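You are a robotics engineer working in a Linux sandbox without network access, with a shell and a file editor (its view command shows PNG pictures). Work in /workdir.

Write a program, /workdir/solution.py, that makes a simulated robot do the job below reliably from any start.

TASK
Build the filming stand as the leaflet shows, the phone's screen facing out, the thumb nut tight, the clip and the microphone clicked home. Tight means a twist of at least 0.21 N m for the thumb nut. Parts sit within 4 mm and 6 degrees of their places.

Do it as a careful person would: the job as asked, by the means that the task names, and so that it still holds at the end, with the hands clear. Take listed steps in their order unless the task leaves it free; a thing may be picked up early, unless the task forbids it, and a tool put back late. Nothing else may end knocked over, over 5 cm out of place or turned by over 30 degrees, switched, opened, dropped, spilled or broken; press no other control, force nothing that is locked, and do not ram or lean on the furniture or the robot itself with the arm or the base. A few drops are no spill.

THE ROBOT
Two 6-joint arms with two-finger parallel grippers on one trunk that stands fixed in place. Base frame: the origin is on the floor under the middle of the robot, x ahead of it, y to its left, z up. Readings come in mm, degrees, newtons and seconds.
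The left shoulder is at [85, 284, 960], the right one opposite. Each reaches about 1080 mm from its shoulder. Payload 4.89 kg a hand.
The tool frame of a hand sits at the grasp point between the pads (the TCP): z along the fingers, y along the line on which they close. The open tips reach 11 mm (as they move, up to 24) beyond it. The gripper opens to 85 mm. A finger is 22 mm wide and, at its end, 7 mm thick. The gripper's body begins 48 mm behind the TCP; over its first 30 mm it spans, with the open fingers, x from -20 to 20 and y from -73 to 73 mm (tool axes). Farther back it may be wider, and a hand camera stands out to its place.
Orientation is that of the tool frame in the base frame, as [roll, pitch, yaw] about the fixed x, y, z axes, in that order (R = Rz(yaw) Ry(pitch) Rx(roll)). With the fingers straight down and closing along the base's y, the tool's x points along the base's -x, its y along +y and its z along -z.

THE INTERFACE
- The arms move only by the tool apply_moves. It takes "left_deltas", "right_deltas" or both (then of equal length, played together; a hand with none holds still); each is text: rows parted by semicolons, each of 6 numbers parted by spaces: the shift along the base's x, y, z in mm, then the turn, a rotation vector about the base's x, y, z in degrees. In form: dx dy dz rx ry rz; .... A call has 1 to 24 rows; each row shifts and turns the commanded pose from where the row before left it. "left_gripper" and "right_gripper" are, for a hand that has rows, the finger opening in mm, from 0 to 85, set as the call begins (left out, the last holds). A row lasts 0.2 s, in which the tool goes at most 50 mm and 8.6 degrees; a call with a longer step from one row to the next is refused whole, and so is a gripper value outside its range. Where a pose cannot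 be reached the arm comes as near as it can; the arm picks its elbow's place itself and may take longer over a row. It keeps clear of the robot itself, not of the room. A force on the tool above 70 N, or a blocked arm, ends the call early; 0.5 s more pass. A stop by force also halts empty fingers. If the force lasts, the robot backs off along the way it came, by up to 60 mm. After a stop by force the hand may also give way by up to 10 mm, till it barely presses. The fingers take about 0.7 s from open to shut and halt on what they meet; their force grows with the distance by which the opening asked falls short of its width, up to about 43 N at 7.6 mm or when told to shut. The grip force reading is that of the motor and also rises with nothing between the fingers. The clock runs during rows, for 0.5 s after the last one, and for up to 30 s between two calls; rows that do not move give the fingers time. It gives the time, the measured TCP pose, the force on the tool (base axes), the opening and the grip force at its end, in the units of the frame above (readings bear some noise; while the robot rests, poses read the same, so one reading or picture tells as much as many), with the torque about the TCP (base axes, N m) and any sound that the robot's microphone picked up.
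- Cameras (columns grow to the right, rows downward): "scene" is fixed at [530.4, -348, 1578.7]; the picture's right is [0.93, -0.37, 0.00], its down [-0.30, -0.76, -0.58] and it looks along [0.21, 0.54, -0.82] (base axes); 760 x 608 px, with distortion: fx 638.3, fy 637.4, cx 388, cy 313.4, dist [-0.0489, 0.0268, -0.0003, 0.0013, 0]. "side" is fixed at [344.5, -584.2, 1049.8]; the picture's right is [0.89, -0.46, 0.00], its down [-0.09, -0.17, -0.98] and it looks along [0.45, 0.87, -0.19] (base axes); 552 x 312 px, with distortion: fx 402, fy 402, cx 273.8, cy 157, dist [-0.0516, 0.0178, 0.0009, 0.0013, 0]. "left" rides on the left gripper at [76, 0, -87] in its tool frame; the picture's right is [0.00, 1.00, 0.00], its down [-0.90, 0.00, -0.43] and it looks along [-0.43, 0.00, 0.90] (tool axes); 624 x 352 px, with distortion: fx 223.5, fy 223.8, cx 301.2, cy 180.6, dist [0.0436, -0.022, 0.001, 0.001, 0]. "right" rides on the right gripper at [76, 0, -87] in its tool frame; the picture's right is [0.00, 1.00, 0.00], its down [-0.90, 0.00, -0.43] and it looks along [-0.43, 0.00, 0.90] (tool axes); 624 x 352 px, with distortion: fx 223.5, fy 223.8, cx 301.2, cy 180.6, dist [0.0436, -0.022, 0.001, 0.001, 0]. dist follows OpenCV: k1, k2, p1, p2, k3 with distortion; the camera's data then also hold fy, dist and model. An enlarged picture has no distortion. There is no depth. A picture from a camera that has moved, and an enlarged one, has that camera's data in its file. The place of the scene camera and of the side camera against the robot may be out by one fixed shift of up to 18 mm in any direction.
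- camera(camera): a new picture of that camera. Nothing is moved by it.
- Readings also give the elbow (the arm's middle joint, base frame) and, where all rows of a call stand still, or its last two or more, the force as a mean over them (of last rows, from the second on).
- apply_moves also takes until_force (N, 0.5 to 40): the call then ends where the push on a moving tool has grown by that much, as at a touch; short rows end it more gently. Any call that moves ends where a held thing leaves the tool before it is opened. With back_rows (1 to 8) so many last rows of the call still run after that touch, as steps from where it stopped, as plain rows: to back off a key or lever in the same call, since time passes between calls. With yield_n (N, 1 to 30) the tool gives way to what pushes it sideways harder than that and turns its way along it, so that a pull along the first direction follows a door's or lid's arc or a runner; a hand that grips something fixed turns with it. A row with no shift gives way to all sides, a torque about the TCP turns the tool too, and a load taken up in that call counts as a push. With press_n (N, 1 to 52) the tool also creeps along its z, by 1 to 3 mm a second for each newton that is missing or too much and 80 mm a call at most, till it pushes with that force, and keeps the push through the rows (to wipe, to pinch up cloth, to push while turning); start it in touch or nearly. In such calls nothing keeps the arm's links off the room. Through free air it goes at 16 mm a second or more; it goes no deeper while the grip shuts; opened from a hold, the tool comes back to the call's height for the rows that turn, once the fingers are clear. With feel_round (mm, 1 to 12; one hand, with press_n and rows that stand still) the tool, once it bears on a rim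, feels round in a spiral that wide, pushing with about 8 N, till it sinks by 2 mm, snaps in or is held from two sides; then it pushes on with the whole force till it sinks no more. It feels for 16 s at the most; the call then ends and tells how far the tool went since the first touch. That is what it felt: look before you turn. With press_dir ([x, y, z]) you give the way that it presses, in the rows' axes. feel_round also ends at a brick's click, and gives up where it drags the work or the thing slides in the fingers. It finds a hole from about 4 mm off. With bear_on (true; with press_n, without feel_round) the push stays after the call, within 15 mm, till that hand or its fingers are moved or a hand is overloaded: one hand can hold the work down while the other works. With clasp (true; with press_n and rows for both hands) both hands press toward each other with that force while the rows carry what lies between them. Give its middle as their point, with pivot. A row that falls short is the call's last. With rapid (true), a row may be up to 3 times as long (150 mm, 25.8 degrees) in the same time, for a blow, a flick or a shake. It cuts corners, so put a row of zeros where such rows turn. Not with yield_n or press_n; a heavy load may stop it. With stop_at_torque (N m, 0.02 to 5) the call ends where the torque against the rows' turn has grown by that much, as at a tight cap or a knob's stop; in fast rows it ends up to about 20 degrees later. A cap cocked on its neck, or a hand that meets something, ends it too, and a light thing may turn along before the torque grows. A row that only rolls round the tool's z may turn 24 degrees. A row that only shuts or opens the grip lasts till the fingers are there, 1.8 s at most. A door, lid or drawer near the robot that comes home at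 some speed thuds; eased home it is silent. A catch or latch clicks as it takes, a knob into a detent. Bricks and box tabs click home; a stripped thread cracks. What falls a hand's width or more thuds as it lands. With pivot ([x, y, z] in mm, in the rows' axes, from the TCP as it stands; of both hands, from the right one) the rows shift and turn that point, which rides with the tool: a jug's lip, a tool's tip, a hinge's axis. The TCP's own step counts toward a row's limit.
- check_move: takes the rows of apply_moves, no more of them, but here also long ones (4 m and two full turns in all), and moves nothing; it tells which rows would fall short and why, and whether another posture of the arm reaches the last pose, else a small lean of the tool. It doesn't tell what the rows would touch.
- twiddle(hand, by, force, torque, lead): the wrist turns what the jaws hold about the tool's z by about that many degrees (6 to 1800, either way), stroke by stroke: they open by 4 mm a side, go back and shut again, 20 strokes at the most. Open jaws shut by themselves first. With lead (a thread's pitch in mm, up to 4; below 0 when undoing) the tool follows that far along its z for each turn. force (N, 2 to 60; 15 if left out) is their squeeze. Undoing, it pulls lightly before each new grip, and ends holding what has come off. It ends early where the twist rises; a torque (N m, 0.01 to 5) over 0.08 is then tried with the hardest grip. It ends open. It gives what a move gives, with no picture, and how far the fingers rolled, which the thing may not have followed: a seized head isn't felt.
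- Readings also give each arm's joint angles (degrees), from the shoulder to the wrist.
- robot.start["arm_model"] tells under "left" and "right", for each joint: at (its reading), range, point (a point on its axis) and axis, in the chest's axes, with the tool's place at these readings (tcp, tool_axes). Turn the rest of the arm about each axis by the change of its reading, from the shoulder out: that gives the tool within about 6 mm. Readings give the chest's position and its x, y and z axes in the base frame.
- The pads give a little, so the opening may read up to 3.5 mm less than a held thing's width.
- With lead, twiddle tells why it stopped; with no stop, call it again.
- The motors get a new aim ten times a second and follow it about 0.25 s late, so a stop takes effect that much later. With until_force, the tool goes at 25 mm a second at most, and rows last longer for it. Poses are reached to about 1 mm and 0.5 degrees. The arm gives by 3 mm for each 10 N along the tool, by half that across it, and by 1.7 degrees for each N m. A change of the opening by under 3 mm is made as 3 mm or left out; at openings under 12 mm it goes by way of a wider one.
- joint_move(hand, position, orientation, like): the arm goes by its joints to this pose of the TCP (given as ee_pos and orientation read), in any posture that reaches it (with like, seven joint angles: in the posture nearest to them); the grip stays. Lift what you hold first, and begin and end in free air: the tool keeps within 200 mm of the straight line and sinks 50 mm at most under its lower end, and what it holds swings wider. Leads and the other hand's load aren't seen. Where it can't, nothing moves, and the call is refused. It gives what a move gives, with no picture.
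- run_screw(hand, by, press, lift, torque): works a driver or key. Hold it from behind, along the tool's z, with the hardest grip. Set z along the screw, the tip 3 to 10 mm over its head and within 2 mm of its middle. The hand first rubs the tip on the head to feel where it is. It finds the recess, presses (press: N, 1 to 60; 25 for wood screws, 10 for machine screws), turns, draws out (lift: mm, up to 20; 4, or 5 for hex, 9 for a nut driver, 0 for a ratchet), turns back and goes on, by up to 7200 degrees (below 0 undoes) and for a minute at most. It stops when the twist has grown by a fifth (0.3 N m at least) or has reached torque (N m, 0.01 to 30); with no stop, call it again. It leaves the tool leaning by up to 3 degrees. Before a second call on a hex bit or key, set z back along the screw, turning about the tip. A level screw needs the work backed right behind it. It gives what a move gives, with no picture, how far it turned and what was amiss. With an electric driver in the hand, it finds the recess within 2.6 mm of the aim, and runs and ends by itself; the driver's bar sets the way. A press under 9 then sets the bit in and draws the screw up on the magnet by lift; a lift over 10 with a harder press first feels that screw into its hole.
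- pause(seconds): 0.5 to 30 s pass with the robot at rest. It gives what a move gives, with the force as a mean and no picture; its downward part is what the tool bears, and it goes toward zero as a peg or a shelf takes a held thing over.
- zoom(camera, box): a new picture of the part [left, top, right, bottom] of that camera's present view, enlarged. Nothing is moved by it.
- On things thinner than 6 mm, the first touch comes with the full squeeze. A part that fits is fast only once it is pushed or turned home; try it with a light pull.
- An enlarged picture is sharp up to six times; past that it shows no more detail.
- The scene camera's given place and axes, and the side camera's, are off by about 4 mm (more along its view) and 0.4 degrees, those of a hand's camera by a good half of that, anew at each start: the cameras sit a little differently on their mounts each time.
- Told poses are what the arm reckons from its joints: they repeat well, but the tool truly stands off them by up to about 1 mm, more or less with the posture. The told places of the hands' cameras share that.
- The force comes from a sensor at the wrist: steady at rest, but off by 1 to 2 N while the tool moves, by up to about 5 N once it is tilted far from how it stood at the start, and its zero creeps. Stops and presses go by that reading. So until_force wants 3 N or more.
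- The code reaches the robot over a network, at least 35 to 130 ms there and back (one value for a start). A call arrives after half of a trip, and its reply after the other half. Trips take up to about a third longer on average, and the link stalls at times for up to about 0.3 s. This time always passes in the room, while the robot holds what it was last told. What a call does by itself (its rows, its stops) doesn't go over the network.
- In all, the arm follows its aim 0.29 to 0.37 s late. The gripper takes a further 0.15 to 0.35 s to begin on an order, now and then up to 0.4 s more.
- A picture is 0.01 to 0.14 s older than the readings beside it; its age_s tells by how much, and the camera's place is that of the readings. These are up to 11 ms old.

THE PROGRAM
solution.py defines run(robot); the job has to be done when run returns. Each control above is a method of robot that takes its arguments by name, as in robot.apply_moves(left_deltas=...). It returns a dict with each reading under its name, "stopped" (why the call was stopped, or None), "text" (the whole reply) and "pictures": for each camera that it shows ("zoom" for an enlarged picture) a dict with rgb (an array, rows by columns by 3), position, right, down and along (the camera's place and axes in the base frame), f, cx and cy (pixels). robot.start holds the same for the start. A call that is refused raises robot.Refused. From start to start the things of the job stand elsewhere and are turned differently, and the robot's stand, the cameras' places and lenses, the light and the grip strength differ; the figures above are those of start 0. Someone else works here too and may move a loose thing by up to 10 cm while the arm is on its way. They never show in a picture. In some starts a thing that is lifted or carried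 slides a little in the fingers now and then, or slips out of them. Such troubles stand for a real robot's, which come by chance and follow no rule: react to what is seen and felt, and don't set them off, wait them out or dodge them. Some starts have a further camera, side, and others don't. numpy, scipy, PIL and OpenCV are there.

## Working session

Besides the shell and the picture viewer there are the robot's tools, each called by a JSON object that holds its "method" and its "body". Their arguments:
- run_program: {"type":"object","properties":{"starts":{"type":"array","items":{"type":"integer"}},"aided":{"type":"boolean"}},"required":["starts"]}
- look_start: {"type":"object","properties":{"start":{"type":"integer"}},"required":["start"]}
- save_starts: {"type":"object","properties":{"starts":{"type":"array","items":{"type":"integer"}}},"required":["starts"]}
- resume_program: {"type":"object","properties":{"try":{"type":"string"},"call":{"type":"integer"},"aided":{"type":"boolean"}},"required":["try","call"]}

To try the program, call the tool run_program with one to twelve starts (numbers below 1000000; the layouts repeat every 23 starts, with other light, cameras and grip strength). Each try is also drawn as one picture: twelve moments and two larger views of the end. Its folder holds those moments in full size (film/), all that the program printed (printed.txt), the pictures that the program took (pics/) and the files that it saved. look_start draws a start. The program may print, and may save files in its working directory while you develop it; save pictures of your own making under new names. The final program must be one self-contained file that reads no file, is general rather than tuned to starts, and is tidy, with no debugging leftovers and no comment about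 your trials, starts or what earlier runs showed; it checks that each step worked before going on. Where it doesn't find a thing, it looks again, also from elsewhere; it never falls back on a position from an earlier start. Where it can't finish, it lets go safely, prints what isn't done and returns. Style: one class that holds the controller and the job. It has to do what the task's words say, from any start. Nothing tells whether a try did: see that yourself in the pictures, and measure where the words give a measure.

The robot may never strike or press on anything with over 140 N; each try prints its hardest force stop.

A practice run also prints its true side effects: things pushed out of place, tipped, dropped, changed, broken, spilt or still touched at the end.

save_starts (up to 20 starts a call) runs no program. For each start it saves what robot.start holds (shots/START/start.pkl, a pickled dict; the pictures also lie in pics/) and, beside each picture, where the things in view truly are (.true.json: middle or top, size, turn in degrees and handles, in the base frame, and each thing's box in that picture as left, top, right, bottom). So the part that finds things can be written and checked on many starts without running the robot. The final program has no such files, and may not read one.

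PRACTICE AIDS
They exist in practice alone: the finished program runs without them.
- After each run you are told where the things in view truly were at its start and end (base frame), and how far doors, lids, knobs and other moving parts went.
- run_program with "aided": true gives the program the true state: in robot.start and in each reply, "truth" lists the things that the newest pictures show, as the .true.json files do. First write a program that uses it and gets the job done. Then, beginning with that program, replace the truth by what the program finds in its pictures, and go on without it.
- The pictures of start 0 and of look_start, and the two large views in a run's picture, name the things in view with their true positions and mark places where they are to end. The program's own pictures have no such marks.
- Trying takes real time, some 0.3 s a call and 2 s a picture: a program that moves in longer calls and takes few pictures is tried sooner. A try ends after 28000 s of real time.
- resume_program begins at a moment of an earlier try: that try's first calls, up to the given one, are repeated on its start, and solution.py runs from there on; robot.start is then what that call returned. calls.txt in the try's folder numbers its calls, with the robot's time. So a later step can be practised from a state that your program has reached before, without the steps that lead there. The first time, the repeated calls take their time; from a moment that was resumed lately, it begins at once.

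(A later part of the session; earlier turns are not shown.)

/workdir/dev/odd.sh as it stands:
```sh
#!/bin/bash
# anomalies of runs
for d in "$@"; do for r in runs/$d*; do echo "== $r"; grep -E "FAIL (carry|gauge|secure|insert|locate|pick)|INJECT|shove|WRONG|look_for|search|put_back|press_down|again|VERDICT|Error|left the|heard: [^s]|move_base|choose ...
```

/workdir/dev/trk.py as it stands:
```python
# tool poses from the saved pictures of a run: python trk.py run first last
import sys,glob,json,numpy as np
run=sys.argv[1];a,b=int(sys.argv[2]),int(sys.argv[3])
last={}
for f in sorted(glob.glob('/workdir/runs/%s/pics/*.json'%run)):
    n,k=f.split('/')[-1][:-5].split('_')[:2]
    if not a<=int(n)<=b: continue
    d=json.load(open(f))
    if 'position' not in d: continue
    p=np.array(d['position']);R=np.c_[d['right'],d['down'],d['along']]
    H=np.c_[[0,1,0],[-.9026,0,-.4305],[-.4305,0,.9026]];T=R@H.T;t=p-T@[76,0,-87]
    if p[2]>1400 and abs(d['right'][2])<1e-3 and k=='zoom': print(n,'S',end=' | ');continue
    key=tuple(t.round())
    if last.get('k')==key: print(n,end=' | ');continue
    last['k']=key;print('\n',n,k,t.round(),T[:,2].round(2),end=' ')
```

{"method": "run_program", "body": {"starts": [702316,236893,717623,407745,799874,529533,217240,577559,18665,567171,729648,415400]}}

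```text
start 702316: the program ran to its end; ended at 1289 s after 691 calls; force stops 0; side effects: none; picture: runs/037_start702316/film.png
truly, at the start (base frame, mm): filming stand base middle [865.0, 64.0, 775.0], turned -93.0 degrees; power bank middle [1012.0, 110.0, 770.0], turned 81.0 degrees; stand pole middle [797.0, 470.0, 812.0], turned 84.0 degrees; cross bar middle [859.0, 241.0, 757.0], turned 174.0 degrees; phone cradle middle [962.0, -119.0, 794.0], turned -99.0 degrees; phone middle [788.0, -172.0, 781.0], turned -75.0 degrees; video light middle [939.0, 392.0, 777.0], turned -121.0 degrees; light battery middle [859.0, 433.0, 768.0], turned 37.0 degrees; warm filter middle [825.0, -162.0, 777.0], turned -75.0 degrees; foam windscreen middle [717.0, 455.0, 763.0], turned -58.0 degrees; thumb nut middle [1017.0, 27.0, 748.0], turned -176.0 degrees; phone clip middle [757.0, 392.0, 748.0], turned -115.0 degrees; microphone middle [851.0, 348.0, 752.0], turned -84.0 degrees; door lever middle [339.0, 672.0, 1021.0], turned to -0.0 degrees (shut 0.0, open 40.0); slotted wooden rest middle [807.0, -167.0, 751.0], turned -75.0 degrees; cheese waffle middle [764.0, -311.0, 789.0]
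truly, at the end (base frame, mm): filming stand base middle [824.0, 86.0, 775.0], turned -105.0 degrees; power bank middle [790.0, 95.0, 786.0], turned -105.0 degrees; stand pole middle [853.0, 78.0, 828.0], turned -105.0 degrees; cross bar middle [829.0, 84.0, 893.0], turned -106.0 degrees; phone cradle middle [806.0, 91.0, 942.0], turned -106.0 degrees; phone middle [806.0, 91.0, 947.0], turned -106.0 degrees; video light middle [824.0, -33.0, 925.0], turned -105.0 degrees; light battery middle [837.0, -36.0, 938.0], turned -105.0 degrees; warm filter middle [803.0, -27.0, 941.0], turned -105.0 degrees; foam windscreen middle [884.0, 188.0, 966.0], turned -141.0 degrees; thumb nut middle [853.0, 78.0, 896.0], turned 26.0 degrees; phone clip middle [810.0, 89.0, 991.0], turned -105.0 degrees; microphone middle [884.0, 187.0, 930.0], turned 134.0 degrees; door lever middle [339.0, 672.0, 1021.0], turned to -0.0 degrees (shut 0.0, open 40.0); cheese waffle middle [764.0, -377.0, 789.0]; cheese waffle middle [764.0, -311.0, 789.0]
truly, parts that move: door lever turns from 0 (shut) to 40 (open) degrees: -0 at the start, -0 to -0 on the way, -0 at the end
mounted 12 calls 691 real 2583 cpu 313

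start 236893: the program ran to its end; ended at 1207 s after 602 calls; force stops 0; side effects: none; picture: runs/037_start236893/film.png
truly, at the start (base frame, mm): filming stand base middle [899.0, 22.0, 775.0], turned -8.0 degrees; power bank middle [682.0, -34.0, 770.0], turned 93.0 degrees; stand pole middle [912.0, 444.0, 812.0], turned -120.0 degrees; cross bar middle [818.0, 198.0, 757.0], turned -5.0 degrees; phone cradle middle [878.0, -178.0, 794.0], turned -72.0 degrees; phone middle [761.0, -200.0, 781.0], turned -96.0 degrees; video light middle [690.0, 469.0, 777.0], turned -85.0 degrees; light battery middle [693.0, 59.0, 768.0], turned -165.0 degrees; warm filter middle [799.0, -204.0, 777.0], turned -96.0 degrees; foam windscreen middle [914.0, 294.0, 763.0], turned -170.0 degrees; thumb nut middle [737.0, -69.0, 748.0], turned 77.0 degrees; phone clip middle [769.0, 311.0, 748.0], turned -178.0 degrees; microphone middle [796.0, 405.0, 752.0], turned 69.0 degrees; slotted wooden rest middle [781.0, -202.0, 751.0], turned -96.0 degrees
truly, at the end (base frame, mm): filming stand base middle [837.0, 41.0, 775.0], turned 42.0 degrees; power bank middle [862.0, 14.0, 786.0], turned 42.0 degrees; stand pole middle [818.0, 63.0, 828.0], turned -138.0 degrees; cross bar middle [835.0, 44.0, 893.0], turned 41.0 degrees; phone cradle middle [851.0, 27.0, 942.0], turned 41.0 degrees; phone middle [852.0, 27.0, 947.0], turned 41.0 degrees; video light middle [903.0, 140.0, 925.0], turned 42.0 degrees; light battery middle [894.0, 150.0, 938.0], turned -138.0 degrees; warm filter middle [917.0, 125.0, 941.0], turned 42.0 degrees; foam windscreen middle [733.0, -13.0, 966.0], turned -130.0 degrees; thumb nut middle [818.0, 63.0, 897.0], turned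 77.0 degrees; phone clip middle [848.0, 30.0, 991.0], turned 42.0 degrees; microphone middle [733.0, -13.0, 931.0], turned -147.0 degrees; cheese waffle middle [714.0, -427.0, 789.0]; cheese waffle middle [714.0, -361.0, 789.0]; waffle stand middle [715.0, -395.0, 766.0], turned -90.0 degrees
mounted 12 calls 602 real 2524 cpu 320

start 717623: the program ran to its end; ended at 1103 s after 579 calls; force stops 0; side effects: none; picture: runs/037_start717623/film.png
truly, at the start (base frame, mm): filming stand base middle [780.0, 81.0, 775.0], turned 95.0 degrees; power bank middle [698.0, -100.0, 770.0], turned -146.0 degrees; stand pole middle [850.0, 466.0, 812.0], turned 47.0 degrees; cross bar middle [775.0, 233.0, 757.0], turned 4.0 degrees; phone cradle middle [897.0, 12.0, 794.0], turned 97.0 degrees; phone middle [800.0, -157.0, 781.0], turned -81.0 degrees; video light middle [825.0, 355.0, 777.0], turned 71.0 degrees; light battery middle [672.0, 562.0, 768.0], turned -156.0 degrees; warm filter middle [838.0, -151.0, 777.0], turned -81.0 degrees; foam windscreen middle [663.0, 131.0, 763.0], turned -74.0 degrees; thumb nut middle [959.0, 35.0, 748.0], turned -56.0 degrees; phone clip middle [671.0, 17.0, 748.0], turned -40.0 degrees; microphone middle [945.0, 347.0, 752.0], turned 53.0 degrees; door lever middle [289.0, 672.0, 1021.0], turned to -0.0 degrees (shut 0.0, open 40.0); cheese waffle middle [714.0, -311.0, 789.0]; cheese waffle middle [714.0, -377.0, 789.0]
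truly, at the end (base frame, mm): filming stand base middle [760.0, 81.0, 775.0], turned 95.0 degrees; power bank middle [795.0, 83.0, 786.0], turned -85.0 degrees; stand pole middle [730.0, 79.0, 828.0], turned 95.0 degrees; cross bar middle [755.0, 80.0, 893.0], turned 94.0 degrees; phone cradle middle [778.0, 82.0, 942.0], turned 95.0 degrees; phone middle [779.0, 81.0, 947.0], turned 95.0 degrees; video light middle [720.0, 192.0, 925.0], turned 94.0 degrees; light battery middle [707.0, 191.0, 938.0], turned 94.0 degrees; warm filter middle [741.0, 194.0, 941.0], turned -86.0 degrees; foam windscreen middle [739.0, -35.0, 966.0], turned 6.0 degrees; thumb nut middle [730.0, 79.0, 897.0], turned -17.0 degrees; phone clip middle [775.0, 82.0, 991.0], turned 96.0 degrees; microphone middle [738.0, -35.0, 931.0], turned 165.0 degrees; door lever middle [289.0, 672.0, 1021.0], turned to -0.0 degrees (shut 0.0, open 40.0)
truly, parts that move: door lever turns from 0 (shut) to 40 (open) degrees: -0 at the start, -0 to -0 on the way, -0 at the end
mounted 12 calls 579 real 2220 cpu 280

start 407745: the program ran to its end; ended at 914 s after 492 calls; force stops 0; side effects: none; picture: runs/037_start407745/film.png
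truly, at the start (base frame, mm): filming stand base middle [816.0, 95.0, 775.0], turned 149.0 degrees; power bank middle [883.0, -66.0, 770.0], turned -59.0 degrees; stand pole middle [774.0, 335.0, 812.0], turned -6.0 degrees; cross bar middle [795.0, 246.0, 757.0], turned 0.0 degrees; phone cradle middle [965.0, -89.0, 794.0], turned 98.0 degrees; phone middle [755.0, -132.0, 781.0], turned -81.0 degrees; video light middle [784.0, 505.0, 777.0], turned 72.0 degrees; light battery middle [917.0, 429.0, 768.0], turned -72.0 degrees; warm filter middle [793.0, -126.0, 777.0], turned -81.0 degrees; foam windscreen middle [703.0, 346.0, 763.0], turned 16.0 degrees; thumb nut middle [1005.0, 101.0, 748.0], turned 13.0 degrees; phone clip middle [654.0, 17.0, 748.0], turned -163.0 degrees; microphone middle [967.0, 366.0, 752.0], turned -175.0 degrees; slotted wooden rest middle [775.0, -129.0, 751.0], turned -81.0 degrees; door lever middle [289.0, 672.0, 1021.0], turned to -0.0 degrees (shut 0.0, open 40.0); cheese waffle middle [714.0, -311.0, 789.0]
truly, at the end (base frame, mm): filming stand base middle [816.0, 95.0, 775.0], turned 149.0 degrees; power bank middle [834.0, 126.0, 786.0], turned -31.0 degrees; stand pole middle [801.0, 70.0, 828.0], turned -31.0 degrees; cross bar middle [813.0, 91.0, 893.0], turned 149.0 degrees; phone cradle middle [825.0, 112.0, 942.0], turned 149.0 degrees; phone middle [825.0, 112.0, 947.0], turned 149.0 degrees; video light middle [701.0, 127.0, 924.0], turned 150.0 degrees; light battery middle [694.0, 115.0, 937.0], turned -31.0 degrees; warm filter middle [712.0, 146.0, 940.0], turned -30.0 degrees; foam windscreen middle [897.0, 12.0, 967.0], turned -3.0 degrees; thumb nut middle [800.0, 70.0, 897.0], turned 6.0 degrees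; phone clip middle [822.0, 109.0, 991.0], turned 149.0 degrees; microphone middle [898.0, 12.0, 931.0], turned -134.0 degrees; cheese waffle middle [714.0, -377.0, 789.0]; cheese waffle middle [714.0, -311.0, 789.0]; sausage patty middle [730.0, -507.0, 759.0], turned -90.0 degrees
truly, parts that move: door lever turns from 0 (shut) to 40 (open) degrees: -0 at the start, -0 to -0 on the way, -0 at the end
mounted 12 calls 492 real 1924 cpu 251

start 799874: the program ran to its end; ended at 1299 s after 694 calls; force stops 0; side effects: none; picture: runs/037_start799874/film.png
truly, at the start (base frame, mm): filming stand base middle [827.0, 43.0, 775.0], turned 69.0 degrees; power bank middle [738.0, -211.0, 770.0], turned -120.0 degrees; stand pole middle [1015.0, 283.0, 812.0], turned 17.0 degrees; cross bar middle [862.0, 198.0, 757.0], turned 1.0 degrees; phone cradle middle [963.0, 5.0, 794.0], turned -92.0 degrees; phone middle [835.0, -160.0, 781.0], turned -87.0 degrees; video light middle [811.0, 302.0, 777.0], turned -134.0 degrees; light battery middle [937.0, 497.0, 768.0], turned 79.0 degrees; warm filter middle [874.0, -158.0, 777.0], turned -87.0 degrees; foam windscreen middle [714.0, 467.0, 763.0], turned -10.0 degrees; thumb nut middle [1016.0, -89.0, 748.0], turned 179.0 degrees; phone clip middle [683.0, -36.0, 748.0], turned 128.0 degrees; microphone middle [894.0, 415.0, 752.0], turned -136.0 degrees; door lever middle [339.0, 622.0, 1021.0], turned to -0.0 degrees (shut 0.0, open 40.0); slotted wooden rest middle [855.0, -159.0, 751.0], turned -87.0 degrees; cheese waffle middle [764.0, -361.0, 789.0]
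truly, at the end (base frame, mm): filming stand base middle [826.0, 52.0, 775.0], turned 69.0 degrees; power bank middle [860.0, 40.0, 786.0], turned 70.0 degrees; stand pole middle [798.0, 63.0, 828.0], turned 69.0 degrees; cross bar middle [822.0, 54.0, 893.0], turned 68.0 degrees; phone cradle middle [844.0, 46.0, 942.0], turned 68.0 degrees; phone middle [844.0, 46.0, 947.0], turned 68.0 degrees; video light middle [839.0, 170.0, 925.0], turned 69.0 degrees; light battery middle [826.0, 175.0, 938.0], turned -111.0 degrees; warm filter middle [858.0, 162.0, 941.0], turned -111.0 degrees; foam windscreen middle [757.0, -42.0, 966.0], turned -51.0 degrees; thumb nut middle [799.0, 63.0, 897.0], turned -157.0 degrees; phone clip middle [841.0, 47.0, 991.0], turned 69.0 degrees; microphone middle [757.0, -43.0, 931.0], turned 154.0 degrees; door lever middle [339.0, 622.0, 1021.0], turned to -0.0 degrees (shut 0.0, open 40.0); cheese waffle middle [764.0, -427.0, 789.0]; cheese waffle middle [764.0, -361.0, 789.0]
truly, parts that move: door lever turns from 0 (shut) to 40 (open) degrees: -0 at the start, -0 to -0 on the way, -0 at the end
Stopped: the foam is nowhere to be seen. Not mounted: foam
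mounted 11 calls 694 real 2719 cpu 360

start 529533: the program ran to its end; ended at 1114 s after 591 calls; force stops 0; side effects: none; picture: runs/037_start529533/film.png
truly, at the start (base frame, mm): filming stand base middle [804.0, 112.0, 775.0], turned 9.0 degrees; power bank middle [730.0, -171.0, 770.0], turned 70.0 degrees; stand pole middle [887.0, 448.0, 812.0], turned -130.0 degrees; cross bar middle [778.0, 273.0, 757.0], turned -6.0 degrees; phone cradle middle [905.0, -201.0, 794.0], turned 180.0 degrees; phone middle [812.0, -67.0, 781.0], turned -80.0 degrees; video light middle [777.0, 491.0, 777.0], turned 1.0 degrees; light battery middle [817.0, 410.0, 768.0], turned 90.0 degrees; warm filter middle [850.0, -60.0, 777.0], turned -80.0 degrees; foam windscreen middle [950.0, 306.0, 763.0], turned 1.0 degrees; thumb nut middle [960.0, -23.0, 748.0], turned 100.0 degrees; phone clip middle [681.0, 40.0, 748.0], turned 90.0 degrees; microphone middle [650.0, 404.0, 752.0], turned -1.0 degrees; door lever middle [289.0, 672.0, 1021.0], turned to -0.0 degrees (shut 0.0, open 40.0); cheese waffle middle [714.0, -311.0, 789.0]; slotted wooden rest middle [832.0, -64.0, 751.0], turned -80.0 degrees
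truly, at the end (base frame, mm): filming stand base middle [814.0, 113.0, 775.0], turned 34.0 degrees; power bank middle [834.0, 83.0, 786.0], turned -146.0 degrees; stand pole middle [797.0, 137.0, 828.0], turned -146.0 degrees; cross bar middle [812.0, 117.0, 893.0], turned 34.0 degrees; phone cradle middle [825.0, 97.0, 942.0], turned 34.0 degrees; phone middle [825.0, 98.0, 947.0], turned 34.0 degrees; video light middle [891.0, 202.0, 925.0], turned 34.0 degrees; light battery middle [883.0, 214.0, 938.0], turned 34.0 degrees; warm filter middle [903.0, 184.0, 940.0], turned 34.0 degrees; foam windscreen middle [703.0, 74.0, 966.0], turned -11.0 degrees; thumb nut middle [798.0, 137.0, 897.0], turned -178.0 degrees; phone clip middle [823.0, 100.0, 991.0], turned 35.0 degrees; microphone middle [703.0, 74.0, 931.0], turned 146.0 degrees; cheese waffle middle [714.0, -377.0, 789.0]; cheese waffle middle [714.0, -311.0, 789.0]; door lever middle [289.0, 672.0, 1021.0], turned to -0.0 degrees (shut 0.0, open 40.0)
truly, parts that move: door lever turns from 0 (shut) to 40 (open) degrees: -0 at the start, -0 to -0 on the way, -0 at the end
mounted 12 calls 591 real 2449 cpu 318

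start 217240: the program ran to its end; ended at 1248 s after 679 calls; force stops 0; side effects: none; picture: runs/037_start217240/film.png
truly, at the start (base frame, mm): filming stand base middle [848.0, 72.0, 775.0], turned -87.0 degrees; power bank middle [715.0, 121.0, 770.0], turned -171.0 degrees; stand pole middle [860.0, 372.0, 812.0], turned -1.0 degrees; cross bar middle [842.0, 241.0, 757.0], turned 1.0 degrees; phone cradle middle [1022.0, -146.0, 794.0], turned 19.0 degrees; phone middle [684.0, -117.0, 781.0], turned -82.0 degrees; video light middle [696.0, 471.0, 777.0], turned -27.0 degrees; light battery middle [783.0, -70.0, 768.0], turned 42.0 degrees; warm filter middle [722.0, -111.0, 777.0], turned -82.0 degrees; foam windscreen middle [859.0, 454.0, 763.0], turned 67.0 degrees; thumb nut middle [964.0, 55.0, 748.0], turned 92.0 degrees; phone clip middle [686.0, 376.0, 748.0], turned -143.0 degrees; microphone middle [768.0, 362.0, 752.0], turned -164.0 degrees; slotted wooden rest middle [704.0, -114.0, 751.0], turned -82.0 degrees; cheese waffle middle [714.0, -311.0, 789.0]; door lever middle [289.0, 672.0, 1021.0], turned to -0.0 degrees (shut 0.0, open 40.0)
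truly, at the end (base frame, mm): filming stand base middle [819.0, 72.0, 775.0], turned -87.0 degrees; power bank middle [783.0, 70.0, 786.0], turned 93.0 degrees; stand pole middle [849.0, 73.0, 828.0], turned -87.0 degrees; cross bar middle [824.0, 71.0, 893.0], turned -87.0 degrees; phone cradle middle [800.0, 70.0, 942.0], turned -86.0 degrees; phone middle [800.0, 70.0, 947.0], turned -86.0 degrees; video light middle [856.0, -41.0, 925.0], turned -87.0 degrees; light battery middle [870.0, -40.0, 938.0], turned -87.0 degrees; warm filter middle [836.0, -42.0, 941.0], turned -87.0 degrees; foam windscreen middle [842.0, 187.0, 966.0], turned -153.0 degrees; thumb nut middle [848.0, 73.0, 897.0], turned 132.0 degrees; phone clip middle [804.0, 70.0, 991.0], turned -86.0 degrees; microphone middle [842.0, 186.0, 931.0], turned 128.0 degrees; cheese waffle middle [714.0, -377.0, 789.0]; cheese waffle middle [714.0, -311.0, 789.0]; sausage patty middle [730.0, -507.0, 759.0], turned -90.0 degrees
truly, parts that move: door lever turns from 0 (shut) to 40 (open) degrees: -0 at the start, -0 to -0 on the way, -0 at the end
mounted 12 calls 679 real 2499 cpu 301

start 577559: the program ran to its end; ended at 1133 s after 562 calls; force stops 0; side effects: none; picture: runs/037_start577559/film.png
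truly, at the start (base frame, mm): filming stand base middle [815.0, 53.0, 775.0], turned 96.0 degrees; power bank middle [659.0, -224.0, 770.0], turned -122.0 degrees; stand pole middle [940.0, 356.0, 812.0], turned 3.0 degrees; cross bar middle [858.0, 225.0, 757.0], turned 0.0 degrees; phone cradle middle [1007.0, -111.0, 794.0], turned 82.0 degrees; phone middle [749.0, -136.0, 781.0], turned -92.0 degrees; video light middle [741.0, 433.0, 777.0], turned 131.0 degrees; light battery middle [709.0, 520.0, 768.0], turned 139.0 degrees; warm filter middle [787.0, -138.0, 777.0], turned -92.0 degrees; foam windscreen middle [673.0, 12.0, 763.0], turned -67.0 degrees; thumb nut middle [876.0, 321.0, 748.0], turned -134.0 degrees; phone clip middle [936.0, -23.0, 748.0], turned 40.0 degrees; microphone middle [917.0, 485.0, 752.0], turned -177.0 degrees; cheese waffle middle [714.0, -311.0, 789.0]; slotted wooden rest middle [769.0, -137.0, 751.0], turned -92.0 degrees; cheese waffle middle [714.0, -377.0, 789.0]
truly, at the end (base frame, mm): filming stand base middle [815.0, 53.0, 775.0], turned 96.0 degrees; power bank middle [852.0, 58.0, 786.0], turned -84.0 degrees; stand pole middle [785.0, 50.0, 828.0], turned 96.0 degrees; cross bar middle [810.0, 53.0, 893.0], turned 96.0 degrees; phone cradle middle [833.0, 56.0, 942.0], turned 96.0 degrees; phone middle [833.0, 55.0, 947.0], turned 96.0 degrees; video light middle [772.0, 164.0, 924.0], turned 96.0 degrees; light battery middle [758.0, 162.0, 937.0], turned 96.0 degrees; warm filter middle [793.0, 165.0, 940.0], turned -84.0 degrees; foam windscreen middle [798.0, -63.0, 966.0], turned -158.0 degrees; thumb nut middle [786.0, 51.0, 897.0], turned 50.0 degrees; phone clip middle [829.0, 56.0, 992.0], turned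 96.0 degrees; microphone middle [797.0, -63.0, 931.0], turned 145.0 degrees; door lever middle [289.0, 672.0, 1021.0], turned to -0.0 degrees (shut 0.0, open 40.0)
truly, parts that move: door lever turns from 0 (shut) to 40 (open) degrees: -0 at the start, -0 to -0 on the way, -0 at the end
mounted 12 calls 562 real 2442 cpu 324

start 18665: the program ran to its end; ended at 1362 s after 707 calls; force stops 0; side effects: none; picture: runs/037_start18665/film.png
truly, at the start (base frame, mm): filming stand base middle [810.0, 131.0, 775.0], turned -11.0 degrees; power bank middle [725.0, -35.0, 770.0], turned 176.0 degrees; stand pole middle [925.0, 518.0, 812.0], turned 169.0 degrees; cross bar middle [800.0, 267.0, 757.0], turned -2.0 degrees; phone cradle middle [954.0, -46.0, 794.0], turned -108.0 degrees; phone middle [785.0, -174.0, 781.0], turned -58.0 degrees; video light middle [845.0, 479.0, 777.0], turned -107.0 degrees; light battery middle [918.0, 380.0, 768.0], turned 8.0 degrees; warm filter middle [818.0, -154.0, 777.0], turned -58.0 degrees; foam windscreen middle [658.0, 115.0, 763.0], turned 12.0 degrees; thumb nut middle [670.0, 185.0, 748.0], turned -110.0 degrees; phone clip middle [824.0, -11.0, 748.0], turned -25.0 degrees; microphone middle [751.0, 437.0, 752.0], turned 59.0 degrees; cheese waffle middle [714.0, -311.0, 789.0]; slotted wooden rest middle [802.0, -163.0, 751.0], turned -58.0 degrees; cheese waffle middle [714.0, -377.0, 789.0]
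truly, at the end (base frame, mm): filming stand base middle [801.0, 150.0, 775.0], turned 2.0 degrees; power bank middle [802.0, 114.0, 786.0], turned -178.0 degrees; stand pole middle [800.0, 180.0, 828.0], turned -178.0 degrees; cross bar middle [801.0, 155.0, 893.0], turned 2.0 degrees; phone cradle middle [802.0, 131.0, 942.0], turned 2.0 degrees; phone middle [803.0, 132.0, 947.0], turned -178.0 degrees; video light middle [914.0, 185.0, 925.0], turned 2.0 degrees; light battery middle [914.0, 198.0, 938.0], turned 2.0 degrees; warm filter middle [915.0, 163.0, 940.0], turned 2.0 degrees; foam windscreen middle [687.0, 176.0, 966.0], turned -105.0 degrees; thumb nut middle [801.0, 179.0, 897.0], turned -86.0 degrees; phone clip middle [802.0, 135.0, 991.0], turned 3.0 degrees; microphone middle [687.0, 176.0, 931.0], turned -165.0 degrees; door lever middle [289.0, 672.0, 1021.0], turned to -0.0 degrees (shut 0.0, open 40.0)
truly, parts that move: door lever turns from 0 (shut) to 40 (open) degrees: -0 at the start, -0 to -0 on the way, -0 at the end
mounted 12 calls 707 real 2692 cpu 354

start 567171: the program ran to its end; ended at 1168 s after 590 calls; force stops 0; side effects: none; picture: runs/037_start567171/film.png
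truly, at the start (base frame, mm): filming stand base middle [872.0, 52.0, 775.0], turned -83.0 degrees; power bank middle [741.0, -21.0, 770.0], turned -94.0 degrees; stand pole middle [1025.0, 75.0, 812.0], turned 144.0 degrees; cross bar middle [837.0, 208.0, 757.0], turned 6.0 degrees; phone cradle middle [1030.0, -210.0, 794.0], turned 116.0 degrees; phone middle [786.0, -218.0, 781.0], turned -75.0 degrees; video light middle [887.0, 337.0, 777.0], turned -147.0 degrees; light battery middle [934.0, 464.0, 768.0], turned -4.0 degrees; warm filter middle [823.0, -208.0, 777.0], turned -75.0 degrees; foam windscreen middle [740.0, 312.0, 763.0], turned -85.0 degrees; thumb nut middle [907.0, -268.0, 748.0], turned 143.0 degrees; phone clip middle [803.0, -108.0, 748.0], turned 75.0 degrees; microphone middle [854.0, 459.0, 752.0], turned -71.0 degrees; door lever middle [339.0, 622.0, 1021.0], turned to -0.0 degrees (shut 0.0, open 40.0); slotted wooden rest middle [805.0, -213.0, 751.0], turned -75.0 degrees
truly, at the end (base frame, mm): filming stand base middle [831.0, 73.0, 775.0], turned 97.0 degrees; power bank middle [867.0, 78.0, 786.0], turned 97.0 degrees; stand pole middle [802.0, 70.0, 828.0], turned 97.0 degrees; cross bar middle [827.0, 73.0, 893.0], turned 97.0 degrees; phone cradle middle [850.0, 76.0, 942.0], turned 97.0 degrees; phone middle [850.0, 77.0, 947.0], turned 97.0 degrees; video light middle [786.0, 183.0, 925.0], turned 98.0 degrees; light battery middle [773.0, 181.0, 938.0], turned -83.0 degrees; warm filter middle [807.0, 187.0, 941.0], turned -82.0 degrees; foam windscreen middle [815.0, -43.0, 966.0], turned -106.0 degrees; thumb nut middle [802.0, 70.0, 897.0], turned 43.0 degrees; phone clip middle [846.0, 76.0, 991.0], turned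 98.0 degrees; microphone middle [816.0, -43.0, 930.0], turned -172.0 degrees; door lever middle [339.0, 622.0, 1021.0], turned to -0.0 degrees (shut 0.0, open 40.0)
truly, parts that move: door lever turns from 0 (shut) to 40 (open) degrees: -0 at the start, -0 to -0 on the way, -0 at the end
mounted 12 calls 590 real 2560 cpu 372

start 729648: the program ran to its end; ended at 1211 s after 644 calls; force stops 0; side effects: none; picture: runs/037_start729648/film.png
truly, at the start (base frame, mm): filming stand base middle [856.0, 97.0, 775.0], turned 98.0 degrees; power bank middle [696.0, -32.0, 770.0], turned 2.0 degrees; stand pole middle [955.0, 402.0, 812.0], turned -159.0 degrees; cross bar middle [670.0, 329.0, 757.0], turned -91.0 degrees; phone cradle middle [862.0, -159.0, 794.0], turned 78.0 degrees; phone middle [743.0, -138.0, 781.0], turned -85.0 degrees; video light middle [825.0, 348.0, 777.0], turned 114.0 degrees; light battery middle [648.0, 22.0, 768.0], turned -8.0 degrees; warm filter middle [782.0, -135.0, 777.0], turned -85.0 degrees; foam windscreen middle [786.0, 494.0, 763.0], turned -34.0 degrees; thumb nut middle [785.0, 244.0, 748.0], turned -92.0 degrees; phone clip middle [955.0, -20.0, 748.0], turned -95.0 degrees; microphone middle [946.0, 319.0, 752.0], turned -101.0 degrees; door lever middle [289.0, 672.0, 1021.0], turned to -0.0 degrees (shut 0.0, open 40.0); slotted wooden rest middle [763.0, -136.0, 751.0], turned -85.0 degrees; cheese waffle middle [714.0, -311.0, 789.0]
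truly, at the end (base frame, mm): filming stand base middle [856.0, 98.0, 775.0], turned 97.0 degrees; power bank middle [892.0, 102.0, 786.0], turned -83.0 degrees; stand pole middle [827.0, 94.0, 828.0], turned 98.0 degrees; cross bar middle [851.0, 97.0, 893.0], turned 97.0 degrees; phone cradle middle [874.0, 101.0, 942.0], turned 98.0 degrees; phone middle [875.0, 101.0, 947.0], turned 98.0 degrees; video light middle [810.0, 207.0, 925.0], turned 98.0 degrees; light battery middle [796.0, 205.0, 938.0], turned 99.0 degrees; warm filter middle [831.0, 210.0, 941.0], turned 98.0 degrees; foam windscreen middle [841.0, -19.0, 966.0], turned -178.0 degrees; thumb nut middle [827.0, 94.0, 897.0], turned 136.0 degrees; phone clip middle [871.0, 100.0, 991.0], turned 99.0 degrees; microphone middle [842.0, -19.0, 931.0], turned 173.0 degrees; cheese waffle middle [714.0, -377.0, 789.0]; cheese waffle middle [714.0, -311.0, 789.0]; sausage patty middle [730.0, -507.0, 759.0], turned -90.0 degrees
truly, parts that move: door lever turns from 0 (shut) to 40 (open) degrees: -0 at the start, -0 to -0 on the way, -0 at the end
mounted 12 calls 644 real 2317 cpu 288

start 415400: the program ran to its end; ended at 1185 s after 644 calls; force stops 0; side effects: none; picture: runs/037_start415400/film.png
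truly, at the start (base frame, mm): filming stand base middle [892.0, 65.0, 775.0], turned 73.0 degrees; power bank middle [682.0, -109.0, 770.0], turned 25.0 degrees; stand pole middle [953.0, 417.0, 812.0], turned -14.0 degrees; cross bar middle [845.0, 268.0, 757.0], turned -14.0 degrees; phone cradle middle [995.0, -154.0, 794.0], turned 77.0 degrees; phone middle [792.0, -167.0, 781.0], turned -109.0 degrees; video light middle [703.0, 424.0, 777.0], turned -106.0 degrees; light battery middle [811.0, 372.0, 768.0], turned 25.0 degrees; warm filter middle [828.0, -180.0, 777.0], turned -109.0 degrees; foam windscreen middle [858.0, 501.0, 763.0], turned -59.0 degrees; thumb nut middle [713.0, 69.0, 748.0], turned 85.0 degrees; phone clip middle [655.0, -20.0, 748.0], turned -11.0 degrees; microphone middle [718.0, 525.0, 752.0], turned -161.0 degrees; door lever middle [289.0, 672.0, 1021.0], turned to -0.0 degrees (shut 0.0, open 40.0); slotted wooden rest middle [811.0, -174.0, 751.0], turned -109.0 degrees; cheese waffle middle [714.0, -311.0, 789.0]
truly, at the end (base frame, mm): filming stand base middle [792.0, 27.0, 775.0], turned 73.0 degrees; power bank middle [827.0, 16.0, 786.0], turned 73.0 degrees; stand pole middle [764.0, 36.0, 828.0], turned -107.0 degrees; cross bar middle [788.0, 29.0, 893.0], turned 72.0 degrees; phone cradle middle [811.0, 22.0, 942.0], turned 73.0 degrees; phone middle [811.0, 22.0, 947.0], turned 73.0 degrees; video light middle [797.0, 146.0, 924.0], turned 73.0 degrees; light battery middle [784.0, 149.0, 937.0], turned -107.0 degrees; warm filter middle [817.0, 140.0, 940.0], turned -107.0 degrees; foam windscreen middle [730.0, -72.0, 967.0], turned 144.0 degrees; thumb nut middle [764.0, 36.0, 897.0], turned 119.0 degrees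; phone clip middle [807.0, 23.0, 991.0], turned 74.0 degrees; microphone middle [730.0, -72.0, 931.0], turned -174.0 degrees; cheese waffle middle [714.0, -377.0, 789.0]; cheese waffle middle [714.0, -311.0, 789.0]; door lever middle [289.0, 672.0, 1021.0], turned to -0.0 degrees (shut 0.0, open 40.0)
truly, parts that move: door lever turns from 0 (shut) to 40 (open) degrees: -0 at the start, -0 to -0 on the way, -0 at the end
mounted 12 calls 644 real 2518 cpu 351
```

```bash
cd /workdir; bash dev/odd.sh 037 | cut -c1-170 | head -150
```

```text
== runs/037_start18665
  34  809   57  choose_site -> [2] 
  34  809   57 move_base [800.  150.7 740.1] 
  34  809   57  carry <base left #12 [800.  150.7]>
  76  920  151   >> follow stopped in row 6 (left hand): the held thing left the tool
  81  945  168   look_for bank [724.9 -33.9 891.9]
  95  972  177    search4 sightings bank 0.70 (array([724.9, -30.7, 800.1]), '') None
 100  988  190    search5 confirm bank 0.62 (array([725.8, -30.2, 799.5]), '') None
 100  988  190  FAIL carry -> False 
 100  992  190  carry <bank left #42 [871.3 -49.7]>
 197 1232  357 carry <nut left #24 [851.1  42. ]>
 220 1289  405 carry <light left #10 [722.7   0.3]>
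 382 1832  843  carry <clip right #25 [ 716.7 -216.7]>
 504 2095 1040   >> follow heard: thud
 505 2096 1048   >> follow stopped in row 1 (left hand): the held thing left the tool
 509 2109 1058   look_for battery [933.7 318.3 954.7]
 523 2133 1064    search47 sightings battery 0.79 (array([1011.9,  314. ,  749.5]), '') None
 527 2148 1074    search48 confirm battery 0.69 (array([1040.3,  361.1,  751.4]), '') None
 527 2148 1074  FAIL carry -> False 
 528 2159 1074  carry <battery left #195 [936.4 303.6]>
 690 2661 1335   >> follow stopped in row 8 (left hand): the held thing left the tool
 696 2671 1347   FAIL insert <foam left #22 seat> -> False 
== runs/037_start217240
  34  751   58  choose_site -> [2] 
  34  751   58 move_base [817.8  71.5 740. ] bank
  34  758   58  carry <bank right #24 [ 876.1 -126.4]>
  61  861  134  carry <base left #12 [817.8  71.5]>
 161 1088  294 carry <nut left #22 [920.  328.8]>
 191 1151  339 carry <cradle right #8 [694.8 136.7]>
 216 1228  387 carry <battery right #25 [ 899.3 -158.8]>
 479 1939  961   >> follow stopped in row 6 (right hand): the held thing left the tool
 483 1946  972   look_for battery [ 888.7 -167.5  885.6]
 497 1961  979    search44 sightings battery 0.82 (array([ 910.1, -152.9,  739.9]), '') None
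 502 1973  987    search45 confirm battery 0.81 (array([ 910. , -153.1,  740.2]), '') None
 502 1973  987  FAIL carry -> False 
 617 2294 1157   press_down <mic left #19 seat>
 668 2465 1230   >> follow stopped in row 13 (left hand): the held thing left the tool
 668 2465 1232   FAIL insert <foam left #22 seat> -> False 
== runs/037_start236893
  35  838   67  choose_site -> [2] 
  35  838   67 move_base [838.   40.9 740.4] 
  35  839   67  carry <base left #10 [838.   40.9]>
 123 1080  246 carry <nut left #24 [837.3 316.6]>
 151 1147  299 carry <light left #13 [709.8 156.5]>
 175 1217  345 carry <mic left #11 [702.2 -97.6]>
 590 2474 1183   press_down <foam left #24 seat>
== runs/037_start407745
  94  898  156 carry <nut left #29 [905.3 198.9]>
== runs/037_start415400
  35  890   60  choose_site -> [2] 
  35  890   60 move_base [791.8  26.2 739.8] 
  35  890   60  carry <base left #12 [791.8  26.2]>
 129 1117  234 carry <nut left #27 [914.  209.2]>
 384 1846  789   >> follow stopped in row 7 (left hand): the held thing left the tool
 388 1853  805   look_for battery [870.  276.8 905.2]
 402 1867  811    search38 sightings battery 0.85 (array([913.2, 371.4, 750. ]), '') None
 407 1879  820    search39 confirm battery 0.72 (array([870.8, 334.9, 748.5]), '') None
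 407 1879  820  FAIL carry -> False 
 424 1913  847   >> follow stopped in row 7 (left hand): the held thing left the tool
 428 1920  863   look_for battery [896.2 310.8 883.5]
 442 1936  869    search41 sightings battery 0.77 (array([919.7, 268.9, 749.4]), '') None
 447 1947  879    search42 confirm battery 0.76 (array([907.2, 323.7, 749.8]), '') None
 447 1947  879  FAIL carry -> False 
 461 1967  901   >> follow stopped in row 6 (left hand): the held thing left the tool
 465 1974  913   look_for battery [907.6 325.5 848. ]
 479 1995  919    search44 sightings battery 0.75 (array([908. , 324.3, 748.5]), '') None
 484 2006  926    search45 confirm battery 0.74 (array([920.1, 270.1, 749.6]), '') None
 484 2006  926  FAIL carry -> False 
 633 2488 1170   FAIL insert <foam left #28 seat> -> False 
== runs/037_start529533
  35  895   60  choose_site -> [2] 
  35  895   60 move_base [814.9 112.6 739.6] 
  35  895   60  carry <base left #12 [814.9 112.6]>
 134 1139  244 carry <nut right #28 [ 749.  -100.6]>
 158 1199  291 carry <cradle right #13 [ 709.2 -155.2]>
 178 1257  331 carry <light left #58 [759.6 475.7]>
 571 2369 1074   >> grip stopped in row 4 (left hand): the held thing left the tool
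== runs/037_start567171
  36  942   66  choose_site -> [2] 
  36  942   66 move_base [832.3  72.  740. ] 
  36  942   66  carry <base left #10 [832.3  72. ]>
 130 1202  252 carry <nut right #27 [733.6 -66.6]>
 154 1258  300 carry <battery left #30 [806.3 314.6]>
 365 1887  798   fit35 light lrs sup 0.36/1376 [-0.1 -0.4  0.   0.   0.   0.1]  
 466 2161  965   FAIL pick_up <mic left #33 seat> -> False 
 466 2161  965  FAIL carry -> False 
 475 2179  977   FAIL pick_up <mic left #16 seat> -> False 
 475 2179  977  FAIL carry -> False 
 484 2213  997   look_for foam [741.4 311.1 740.2]
 498 2237 1006    search50 sightings foam 0.68 (array([741.6, 311.4, 740. ]), '') None
 503 2253 1015    search51 confirm foam 0.51 (array([738.3, 312.4, 740.2]), '') None
 503 2253 1015   FAIL locate left -> False 
 503 2253 1015   FAIL pick_up <mic left #32 seat> -> False 
 503 2253 1015  FAIL carry -> False 
 564 2467 1122   >> grip stopped in row 4 (left hand): the held thing left the tool
== runs/037_start577559
 106  982  188 carry <clip right #70 [ 908.7 -438.4]>
 128 1070  246   put_back <clip right #70 [ 908.7 -438.4]>
 137 1159  282 FAIL carry -> False 
 137 1163  282 carry <clip right #68 [747.7 318.5]>
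 142 1169  286  fit12 clip lrs sup 0.08/441 [-10.9   6.7   0.    0.    0.   -7.1] RIVAL 
 144 1171  286  look_for clip [923.6 -24.1 740.3]
 158 1193  294   search13 sightings clip 0.58 (array([900.3, -61.2, 755.2]), '') None
 162 1209  305   search14 confirm clip 0.66 (array([900.2, -61.3, 740.2]), '') None
 162 1209  305  FAIL locate right -> False 
 162 1209  305  FAIL pick_up <clip right #68 [747.7 318.5]> -> False 
 162 1209  305 FAIL carry -> False 
 162 1210  305 carry <clip left #26 [948.5 325.7]>
 550 2404 1109   >> follow stopped in row 17 (right hand): the held thing left the tool
 550 2404 1114   FAIL insert <foam right #24 seat> -> False 
== runs/037_start702316
  34  683   59  choose_site -> [2] 
  34  683   59 move_base [824.3  84.4 740. ] 
  34  683   59  carry <base left #10 [824.3  84.4]>
  79  822  136   >> follow stopped in row 17 (left hand): the held thing left the tool
  83  833  156   look_for bank [903.4 159.6 908. ]
  97  871  162    search4 sightings bank 0.53 (array([928.4,  93.9, 760.5]), '') None
 102  896  174    search5 confirm bank 0.55 (array([928.1,  93.1, 761.3]), '') None
 102  896  174  FAIL carry -> False 
 102  906  174  carry <bank left #142 [808.5 -53.5]>
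 200 1157  348 carry <nut left #19 [775.4 329.3]>
 477 1952  950   >> follow stopped in row 10 (left hand): the held thing left the tool
 481 1959  967   look_for battery [930.8 365.3 889.2]
 495 1977  973    search44 sightings battery 0.73 (array([908.4, 428.3, 751.5]), '') None
 499 1988  982    search45 confirm battery 0.67 (array([908.5, 427.5, 751.4]), '') None
 499 1988  982  FAIL carry -> False 
 500 2004  982  carry <battery left #38 [760.8 243.6]>
 522 2055 1023  carry <battery left #33 [930.4 381.9]>
== runs/037_start717623
  35  711   62  choose_site -> [2] 
  35  711   62 move_base [759.6  80.7 739.7] 
  35  711   62  carry <base left #12 [759.6  80.7]>
 124  971  222 carry <nut left #21 [907.7 202.7]>
 378 1735  774   >> follow stopped in row 11 (left hand): the held thing left the tool
 382 1742  791   look_for battery [789.1 363.9 897.7]
 396 1764  798    search38 sightings battery 0.67 (array([704.3, 473.1, 749.2]), '') None
 401 1778  810    search39 confirm battery 0.68 (array([759.8, 471.4, 750.9]), '') None
 401 1778  810  FAIL carry -> False 
 403 1786  817  carry <battery left #214 [848.9 381.3]>
 570 2191 1084   >> follow stopped in row 16 (right hand): the held thing left the tool
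 570 2191 1087   FAIL insert <foam right #22 seat> -> False 
== runs/037_start729648
 107  894  178 carry <nut left #24 [887.8 406. ]>
 134  955  226 carry <clip right #20 [735.1  29.7]>
 212 1136  367   FAIL pick_up <nut left #24 seat> -> False 
 212 1136  367  FAIL carry -> False 
 216 1143  371   fit18 nut ls sup 0.10/283 [ 0.4  0.6 -0.   0.   0.  -5.2]  
 218 1146  371   look_for nut [886.9 405.5 740. ]
 232 1167  379    search19 sightings nut 0.62 (array([977.8, 441.5, 739.8]), '') None
 237 1179  391    search20 confirm nut 0.61 (array([978.6, 441.8, 740. ]), '') None
```

```bash
cd /workdir && grep -n "phone\|orient" runs/037_start18665/log.txt | cut -c1-200 | head -60; grep -n "def screen_votes" -B22 -A45 src/f_find.py
```

```text
2:  32  572   22 stock leaflet 0.68 base 0.74 bar 0.64 rest 0.44>0.61 phone 0.57>0.67 filter 0.60>0.66 bank 0.63 cradle 0.62>0.64 battery 0.79 foam 0.82 nut 0.74 clip 0.57>0.61 mic 0.69 light 0.58>0.5
3:  32  573   22 orient phone False
123: 349 1749  784 bring phone
124: 349 1750  784  carry <phone right #49 seat>
125: 354 1759  794   fit32 phone lr sup 0.61/354 [ 0.2 -0.9  0.  -0.9  0.  -0.3]  
126: 355 1760  794   check phone old 0.64 new 0.79 merit 0.59 d 0
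127: 360 1767  804    pick_up <phone right #49 seat> -> True F [ 0.3 -0.9 -0.2] w 7.9/43
128: 365 1804  822   fit33 phone lrs sup 0.74/487 [ 0.2  0.3 -0.7 -0.3 -0.1 -0.3]  
130: 370 1811  827   fit34 phone lrs sup 0.77/415 [ 0.   0.2  0.  -0.   0.1  0.1]  
134: 382 1829  843   fit35 phone lrs sup 0.74/495 [ 0.2 -0.4  0.3 -0.3 -0.1 -0.2]  
136: 382 1829  843    offset phone -> [ 0.4 -0.3  0.3 -0.6 -0.1 -0.1] 
193: 527 2148 1074  orient battery True
349-    middle, half = SHAPES[name].middle, SHAPES[name].half
350-    return (rest @ shift(along, across, 6) @ turn('x', tipped) @ turn('z', facing)
351-            @ shift(z=np.where(roll, half[0], half[2])) @ turn('y', roll) @ shift(*-middle))
352-
353-
354-def flipped(name, pose, axis, angle=180):
355-    """A pose turned about an axis through the part's middle."""
356-    middle = shift(*SHAPES[name].middle)
357-    return pose @ middle @ turn(axis, angle) @ inverse(middle)
358-
359-
360-def face_colours(name, pose, view, xs, zs):
361-    """How squarely a view faces a part's front (below 0: its back), and the colours of a grid on that face."""
362-    eye = view.camera[:3, 3]
363-    facing = -unit(place(inverse(pose), eye) - SHAPES[name].middle)[1]
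364-    points = place(pose, mesh(xs, zs, -SHAPES[name].half[1] * np.sign(facing))[:, [0, 2, 1]])
365-    seen = in_sight(view, points) & unblocked(points, eye, without(view.things, name))
366-    if abs(facing) < 0.35 or seen.mean() < 0.3:
367-        return 0.0, np.ones((1, 3))
368-    return facing * seen.mean(), tone_at(view, project(view, points[seen])[0]) / view.white
369-
370-
371:def screen_votes(pose, view):
372-    """From 1, where a view plainly shows the phone's screen to be in front, to -1 for its blue back."""
373-    facing, colours = face_colours('phone', pose, view, np.linspace(-66, 66, 12), np.linspace(30, 63, 5))
374-    return facing * np.clip(1 - np.percentile(colours[:, 2] - colours[:, 0], 80) / 0.03, -1, 1)
375-
376-
377-def top_votes(name, pose, view):
378-    """From 1, where a view plainly shows a part's mark at the end where it belongs, to -1 for the other end."""
379-    (facing, here), (other, there) = (face_colours(name, end, view, *MARKS[name])
380-                                      for end in (pose, flipped(name, pose, 'y')))
381-    if name == 'phone' and facing > 0:
382-        return 0.0
383-    here, there = (np.ptp(np.percentile(np.log(colours[:, 0] + 0.05), (10, 90))) for colours in (here, there))
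384-    return min(abs(facing), abs(other)) * np.clip((here - there) / 0.25, -1, 1)
385-
386-
387-def camera_shift(view, names):
388-    """The sideways shift of a view's camera that lays some known things onto their images."""
389-    steps = np.arange(-27.0, 28, 1.5)
390-    shifts = shift(*mesh(steps, steps).T)
391-    total = 0
392-    for name in names:
393-        poses = view.camera @ inverse(shifts) @ inverse(view.camera) @ view.things[name]
394-        total += evidence(name, poses, [view], 2.5)[0] * np.linalg.norm(SHAPES[name].half) ** 0.5
395-    return shifts[np.argmax(total)]
396-
397-
398-def find_clutter(views, table, cell=10.0):
399-    """Boxes (table frame) around whatever else stands on the table: what all views show as not bare."""
400-    heights = np.arange(8, 150, 12.0)
401-    local = np.stack([grid(np.arange(-650, 651, cell), np.arange(-340, 341, cell), z) for z in heights])
402-    points = place(table, local.reshape(-1, 3))
403-    taken, bare = np.zeros(len(points)), np.zeros(len(points))
404-    for view in views:
405-        pixels, depth = project(view, points)
406-        eye = place(inverse(table), view.camera[:3, 3])
407-        behind = eye + (local - eye) * eye[2] / (eye[2] - local[..., 2:])
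408-        on_table = (np.abs(behind[..., :2]) < SHAPES['table'].half[:2] - 15).all(-1).ravel()
409-        seen = on_table & (sample(open_depth(view, None), pixels) > depth + 300)
410-        _, saturation, brightness = colour_at(view, pixels).T
411-        plain = (saturation < 0.15) & (brightness > 0.5)
412-        taken += seen & ~plain
413-        bare += seen & plain
414-    taken, bare = taken.reshape(local.shape[:3]), bare.reshape(local.shape[:3])
415-    filled = (taken >= 2) & (bare <= 0.2 * taken)
416-    # Glare can make a flat thing look bare from one side.
```

```bash
cd /workdir && head -6 runs/037_start18665/log.txt | cut -c1-200; python dev/trk.py 037_start18665 28 40 | cut -c1-100; echo; tail -32 runs/037_start799874/log.txt | cut -c1-190; ls runs/037_start18665/pics | sed -n 55,85p | grep png | tr '\n' ' '
```

```text
   0    0    0 drops ()
  32  572   22 stock leaflet 0.68 base 0.74 bar 0.64 rest 0.44>0.61 phone 0.57>0.67 filter 0.60>0.66 bank 0.63 cradle 0.62>0.64 battery 0.79 foam 0.82 nut 0.74 clip 0.57>0.61 mic 0.69 light 0.58>0.58 
  32  573   22 orient phone False
  34  809   57  choose_site -> [2] 
  34  809   57 move_base [800.  150.7 740.1] 
  34  809   57  carry <base left #12 [800.  150.7]>

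 028 zoom [ 808. -376. 1029.] [ 0.01  0.85 -0.53] 029 | 
 031 zoom [ 863. -180. 1079.] [-0.    0.53 -0.85] 032 | 033 | 
 034 zoom [ 862. -181. 1079.] [ 0.    0.53 -0.85] 
 037 zoom [ 678. -203.  884.] [ 0.71  0.19 -0.68] 

 592 2502 1182    lower -> 2.64 F [-1.5 -2.7 13.4] w 34.0/10
 592 2502 1182   ease [-1.5 -2.7 13.4] h 2.6
 596 2523 1188    lower -> 2.66 F [-1.  -1.7 13.1] w 33.6/9
 597 2532 1188   >> apply_moves follow stopped in row 5 (left hand): touch; the commanded pose now lies on the row's line, as far along as the tool got
 600 2536 1189   fit56 foam lrs sup 0.51/208 [ 1.9 -0.1  3.3  0.4 -0.1 -0.2] RIVAL 
 600 2536 1189   fit56 mic lrsl sup 0.60/385 [-0.3  0.8  0.6 -0.1  0.1 -0.2]  
 601 2547 1189   >> apply_moves follow stopped in row 8 (left hand): the held thing left the tool; the commanded pose is now the measured one
 602 2552 1193   >> apply_moves follow stopped in row 10 (left hand): touch; the commanded pose now lies on the row's line, as far along as the tool got
 602 2552 1195    lower -> 16.02 F [-0.5 -0.4  0.2] w 32.3/4
 602 2552 1195   FAIL insert <foam left #20 seat> -> False 
 602 2552 1195   FAIL put_on <foam left #20 seat> -> False 
 602 2552 1195   give_up <foam left #20 seat>
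 606 2560 1197    fit57 foam lrs sup 0.37/207 [12.2  0.1 10.2 -0.1  4.8 -0.2] RIVAL 
 606 2560 1197    put_back <foam left #20 seat>
 607 2565 1200     put_down <foam left #20 seat> [714.  469.  740.4]
 612 2586 1213      fit58 foam lrs sup 0.16/144 [-34.1   0.2  10.1   0.2  26.5  -0.3] RIVAL 
 612 2586 1213      FAIL gauge [714.  469.  740.4] -> False 
 612 2586 1213     FAIL put_down -> False 
 613 2587 1215     put_down <foam left #20 seat> [720.1 388.1 740. ]
 617 2594 1218      fit59 foam lrs sup 0.57/87 [-35.5   0.5 -18.4   0.5  23.   -0.6] RIVAL 
 617 2594 1218      FAIL can_leave [720.1 388.1 740. ] -> False 
 617 2594 1218     FAIL put_down -> False 
 621 2606 1231   FAIL give_up -> False 
 621 2606 1231   look_for foam [711.1 415.1 795. ]
 635 2623 1240    search60 sightings foam 0.00  None
 644 2636 1245    search61 sightings foam 0.33 (array([626.5,  22.2, 787. ]), '') None
 653 2651 1254    search62 sightings foam 0.32 (array([619.5,  27.7, 782.9]), '') None
 662 2666 1262    search63 sightings foam 0.25 (array([ 655.8, -144.9,  785.8]), '') None
 671 2681 1271    search64 sightings foam 0.25 (array([ 652.4, -145.1,  740. ]), '') None
 680 2697 1280    search65 sightings foam 0.34 (array([620.5,  26.5, 778.7]), '') None
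 683 2703 1287    search66 confirm foam 0.00  None
 692 2713 1290    search67 sightings foam 0.00  None
029_zoom.png 031_zoom.png 032_zoom.png 033_zoom.png 034_zoom.png 037_zoom.png 042_zoom.png 043_zoom.png 044_zoom.png 045_zoom.png 046_zoom.png 054_zoom.png 055_zoom.png 056_zoom.png 073_zoom.png 
```

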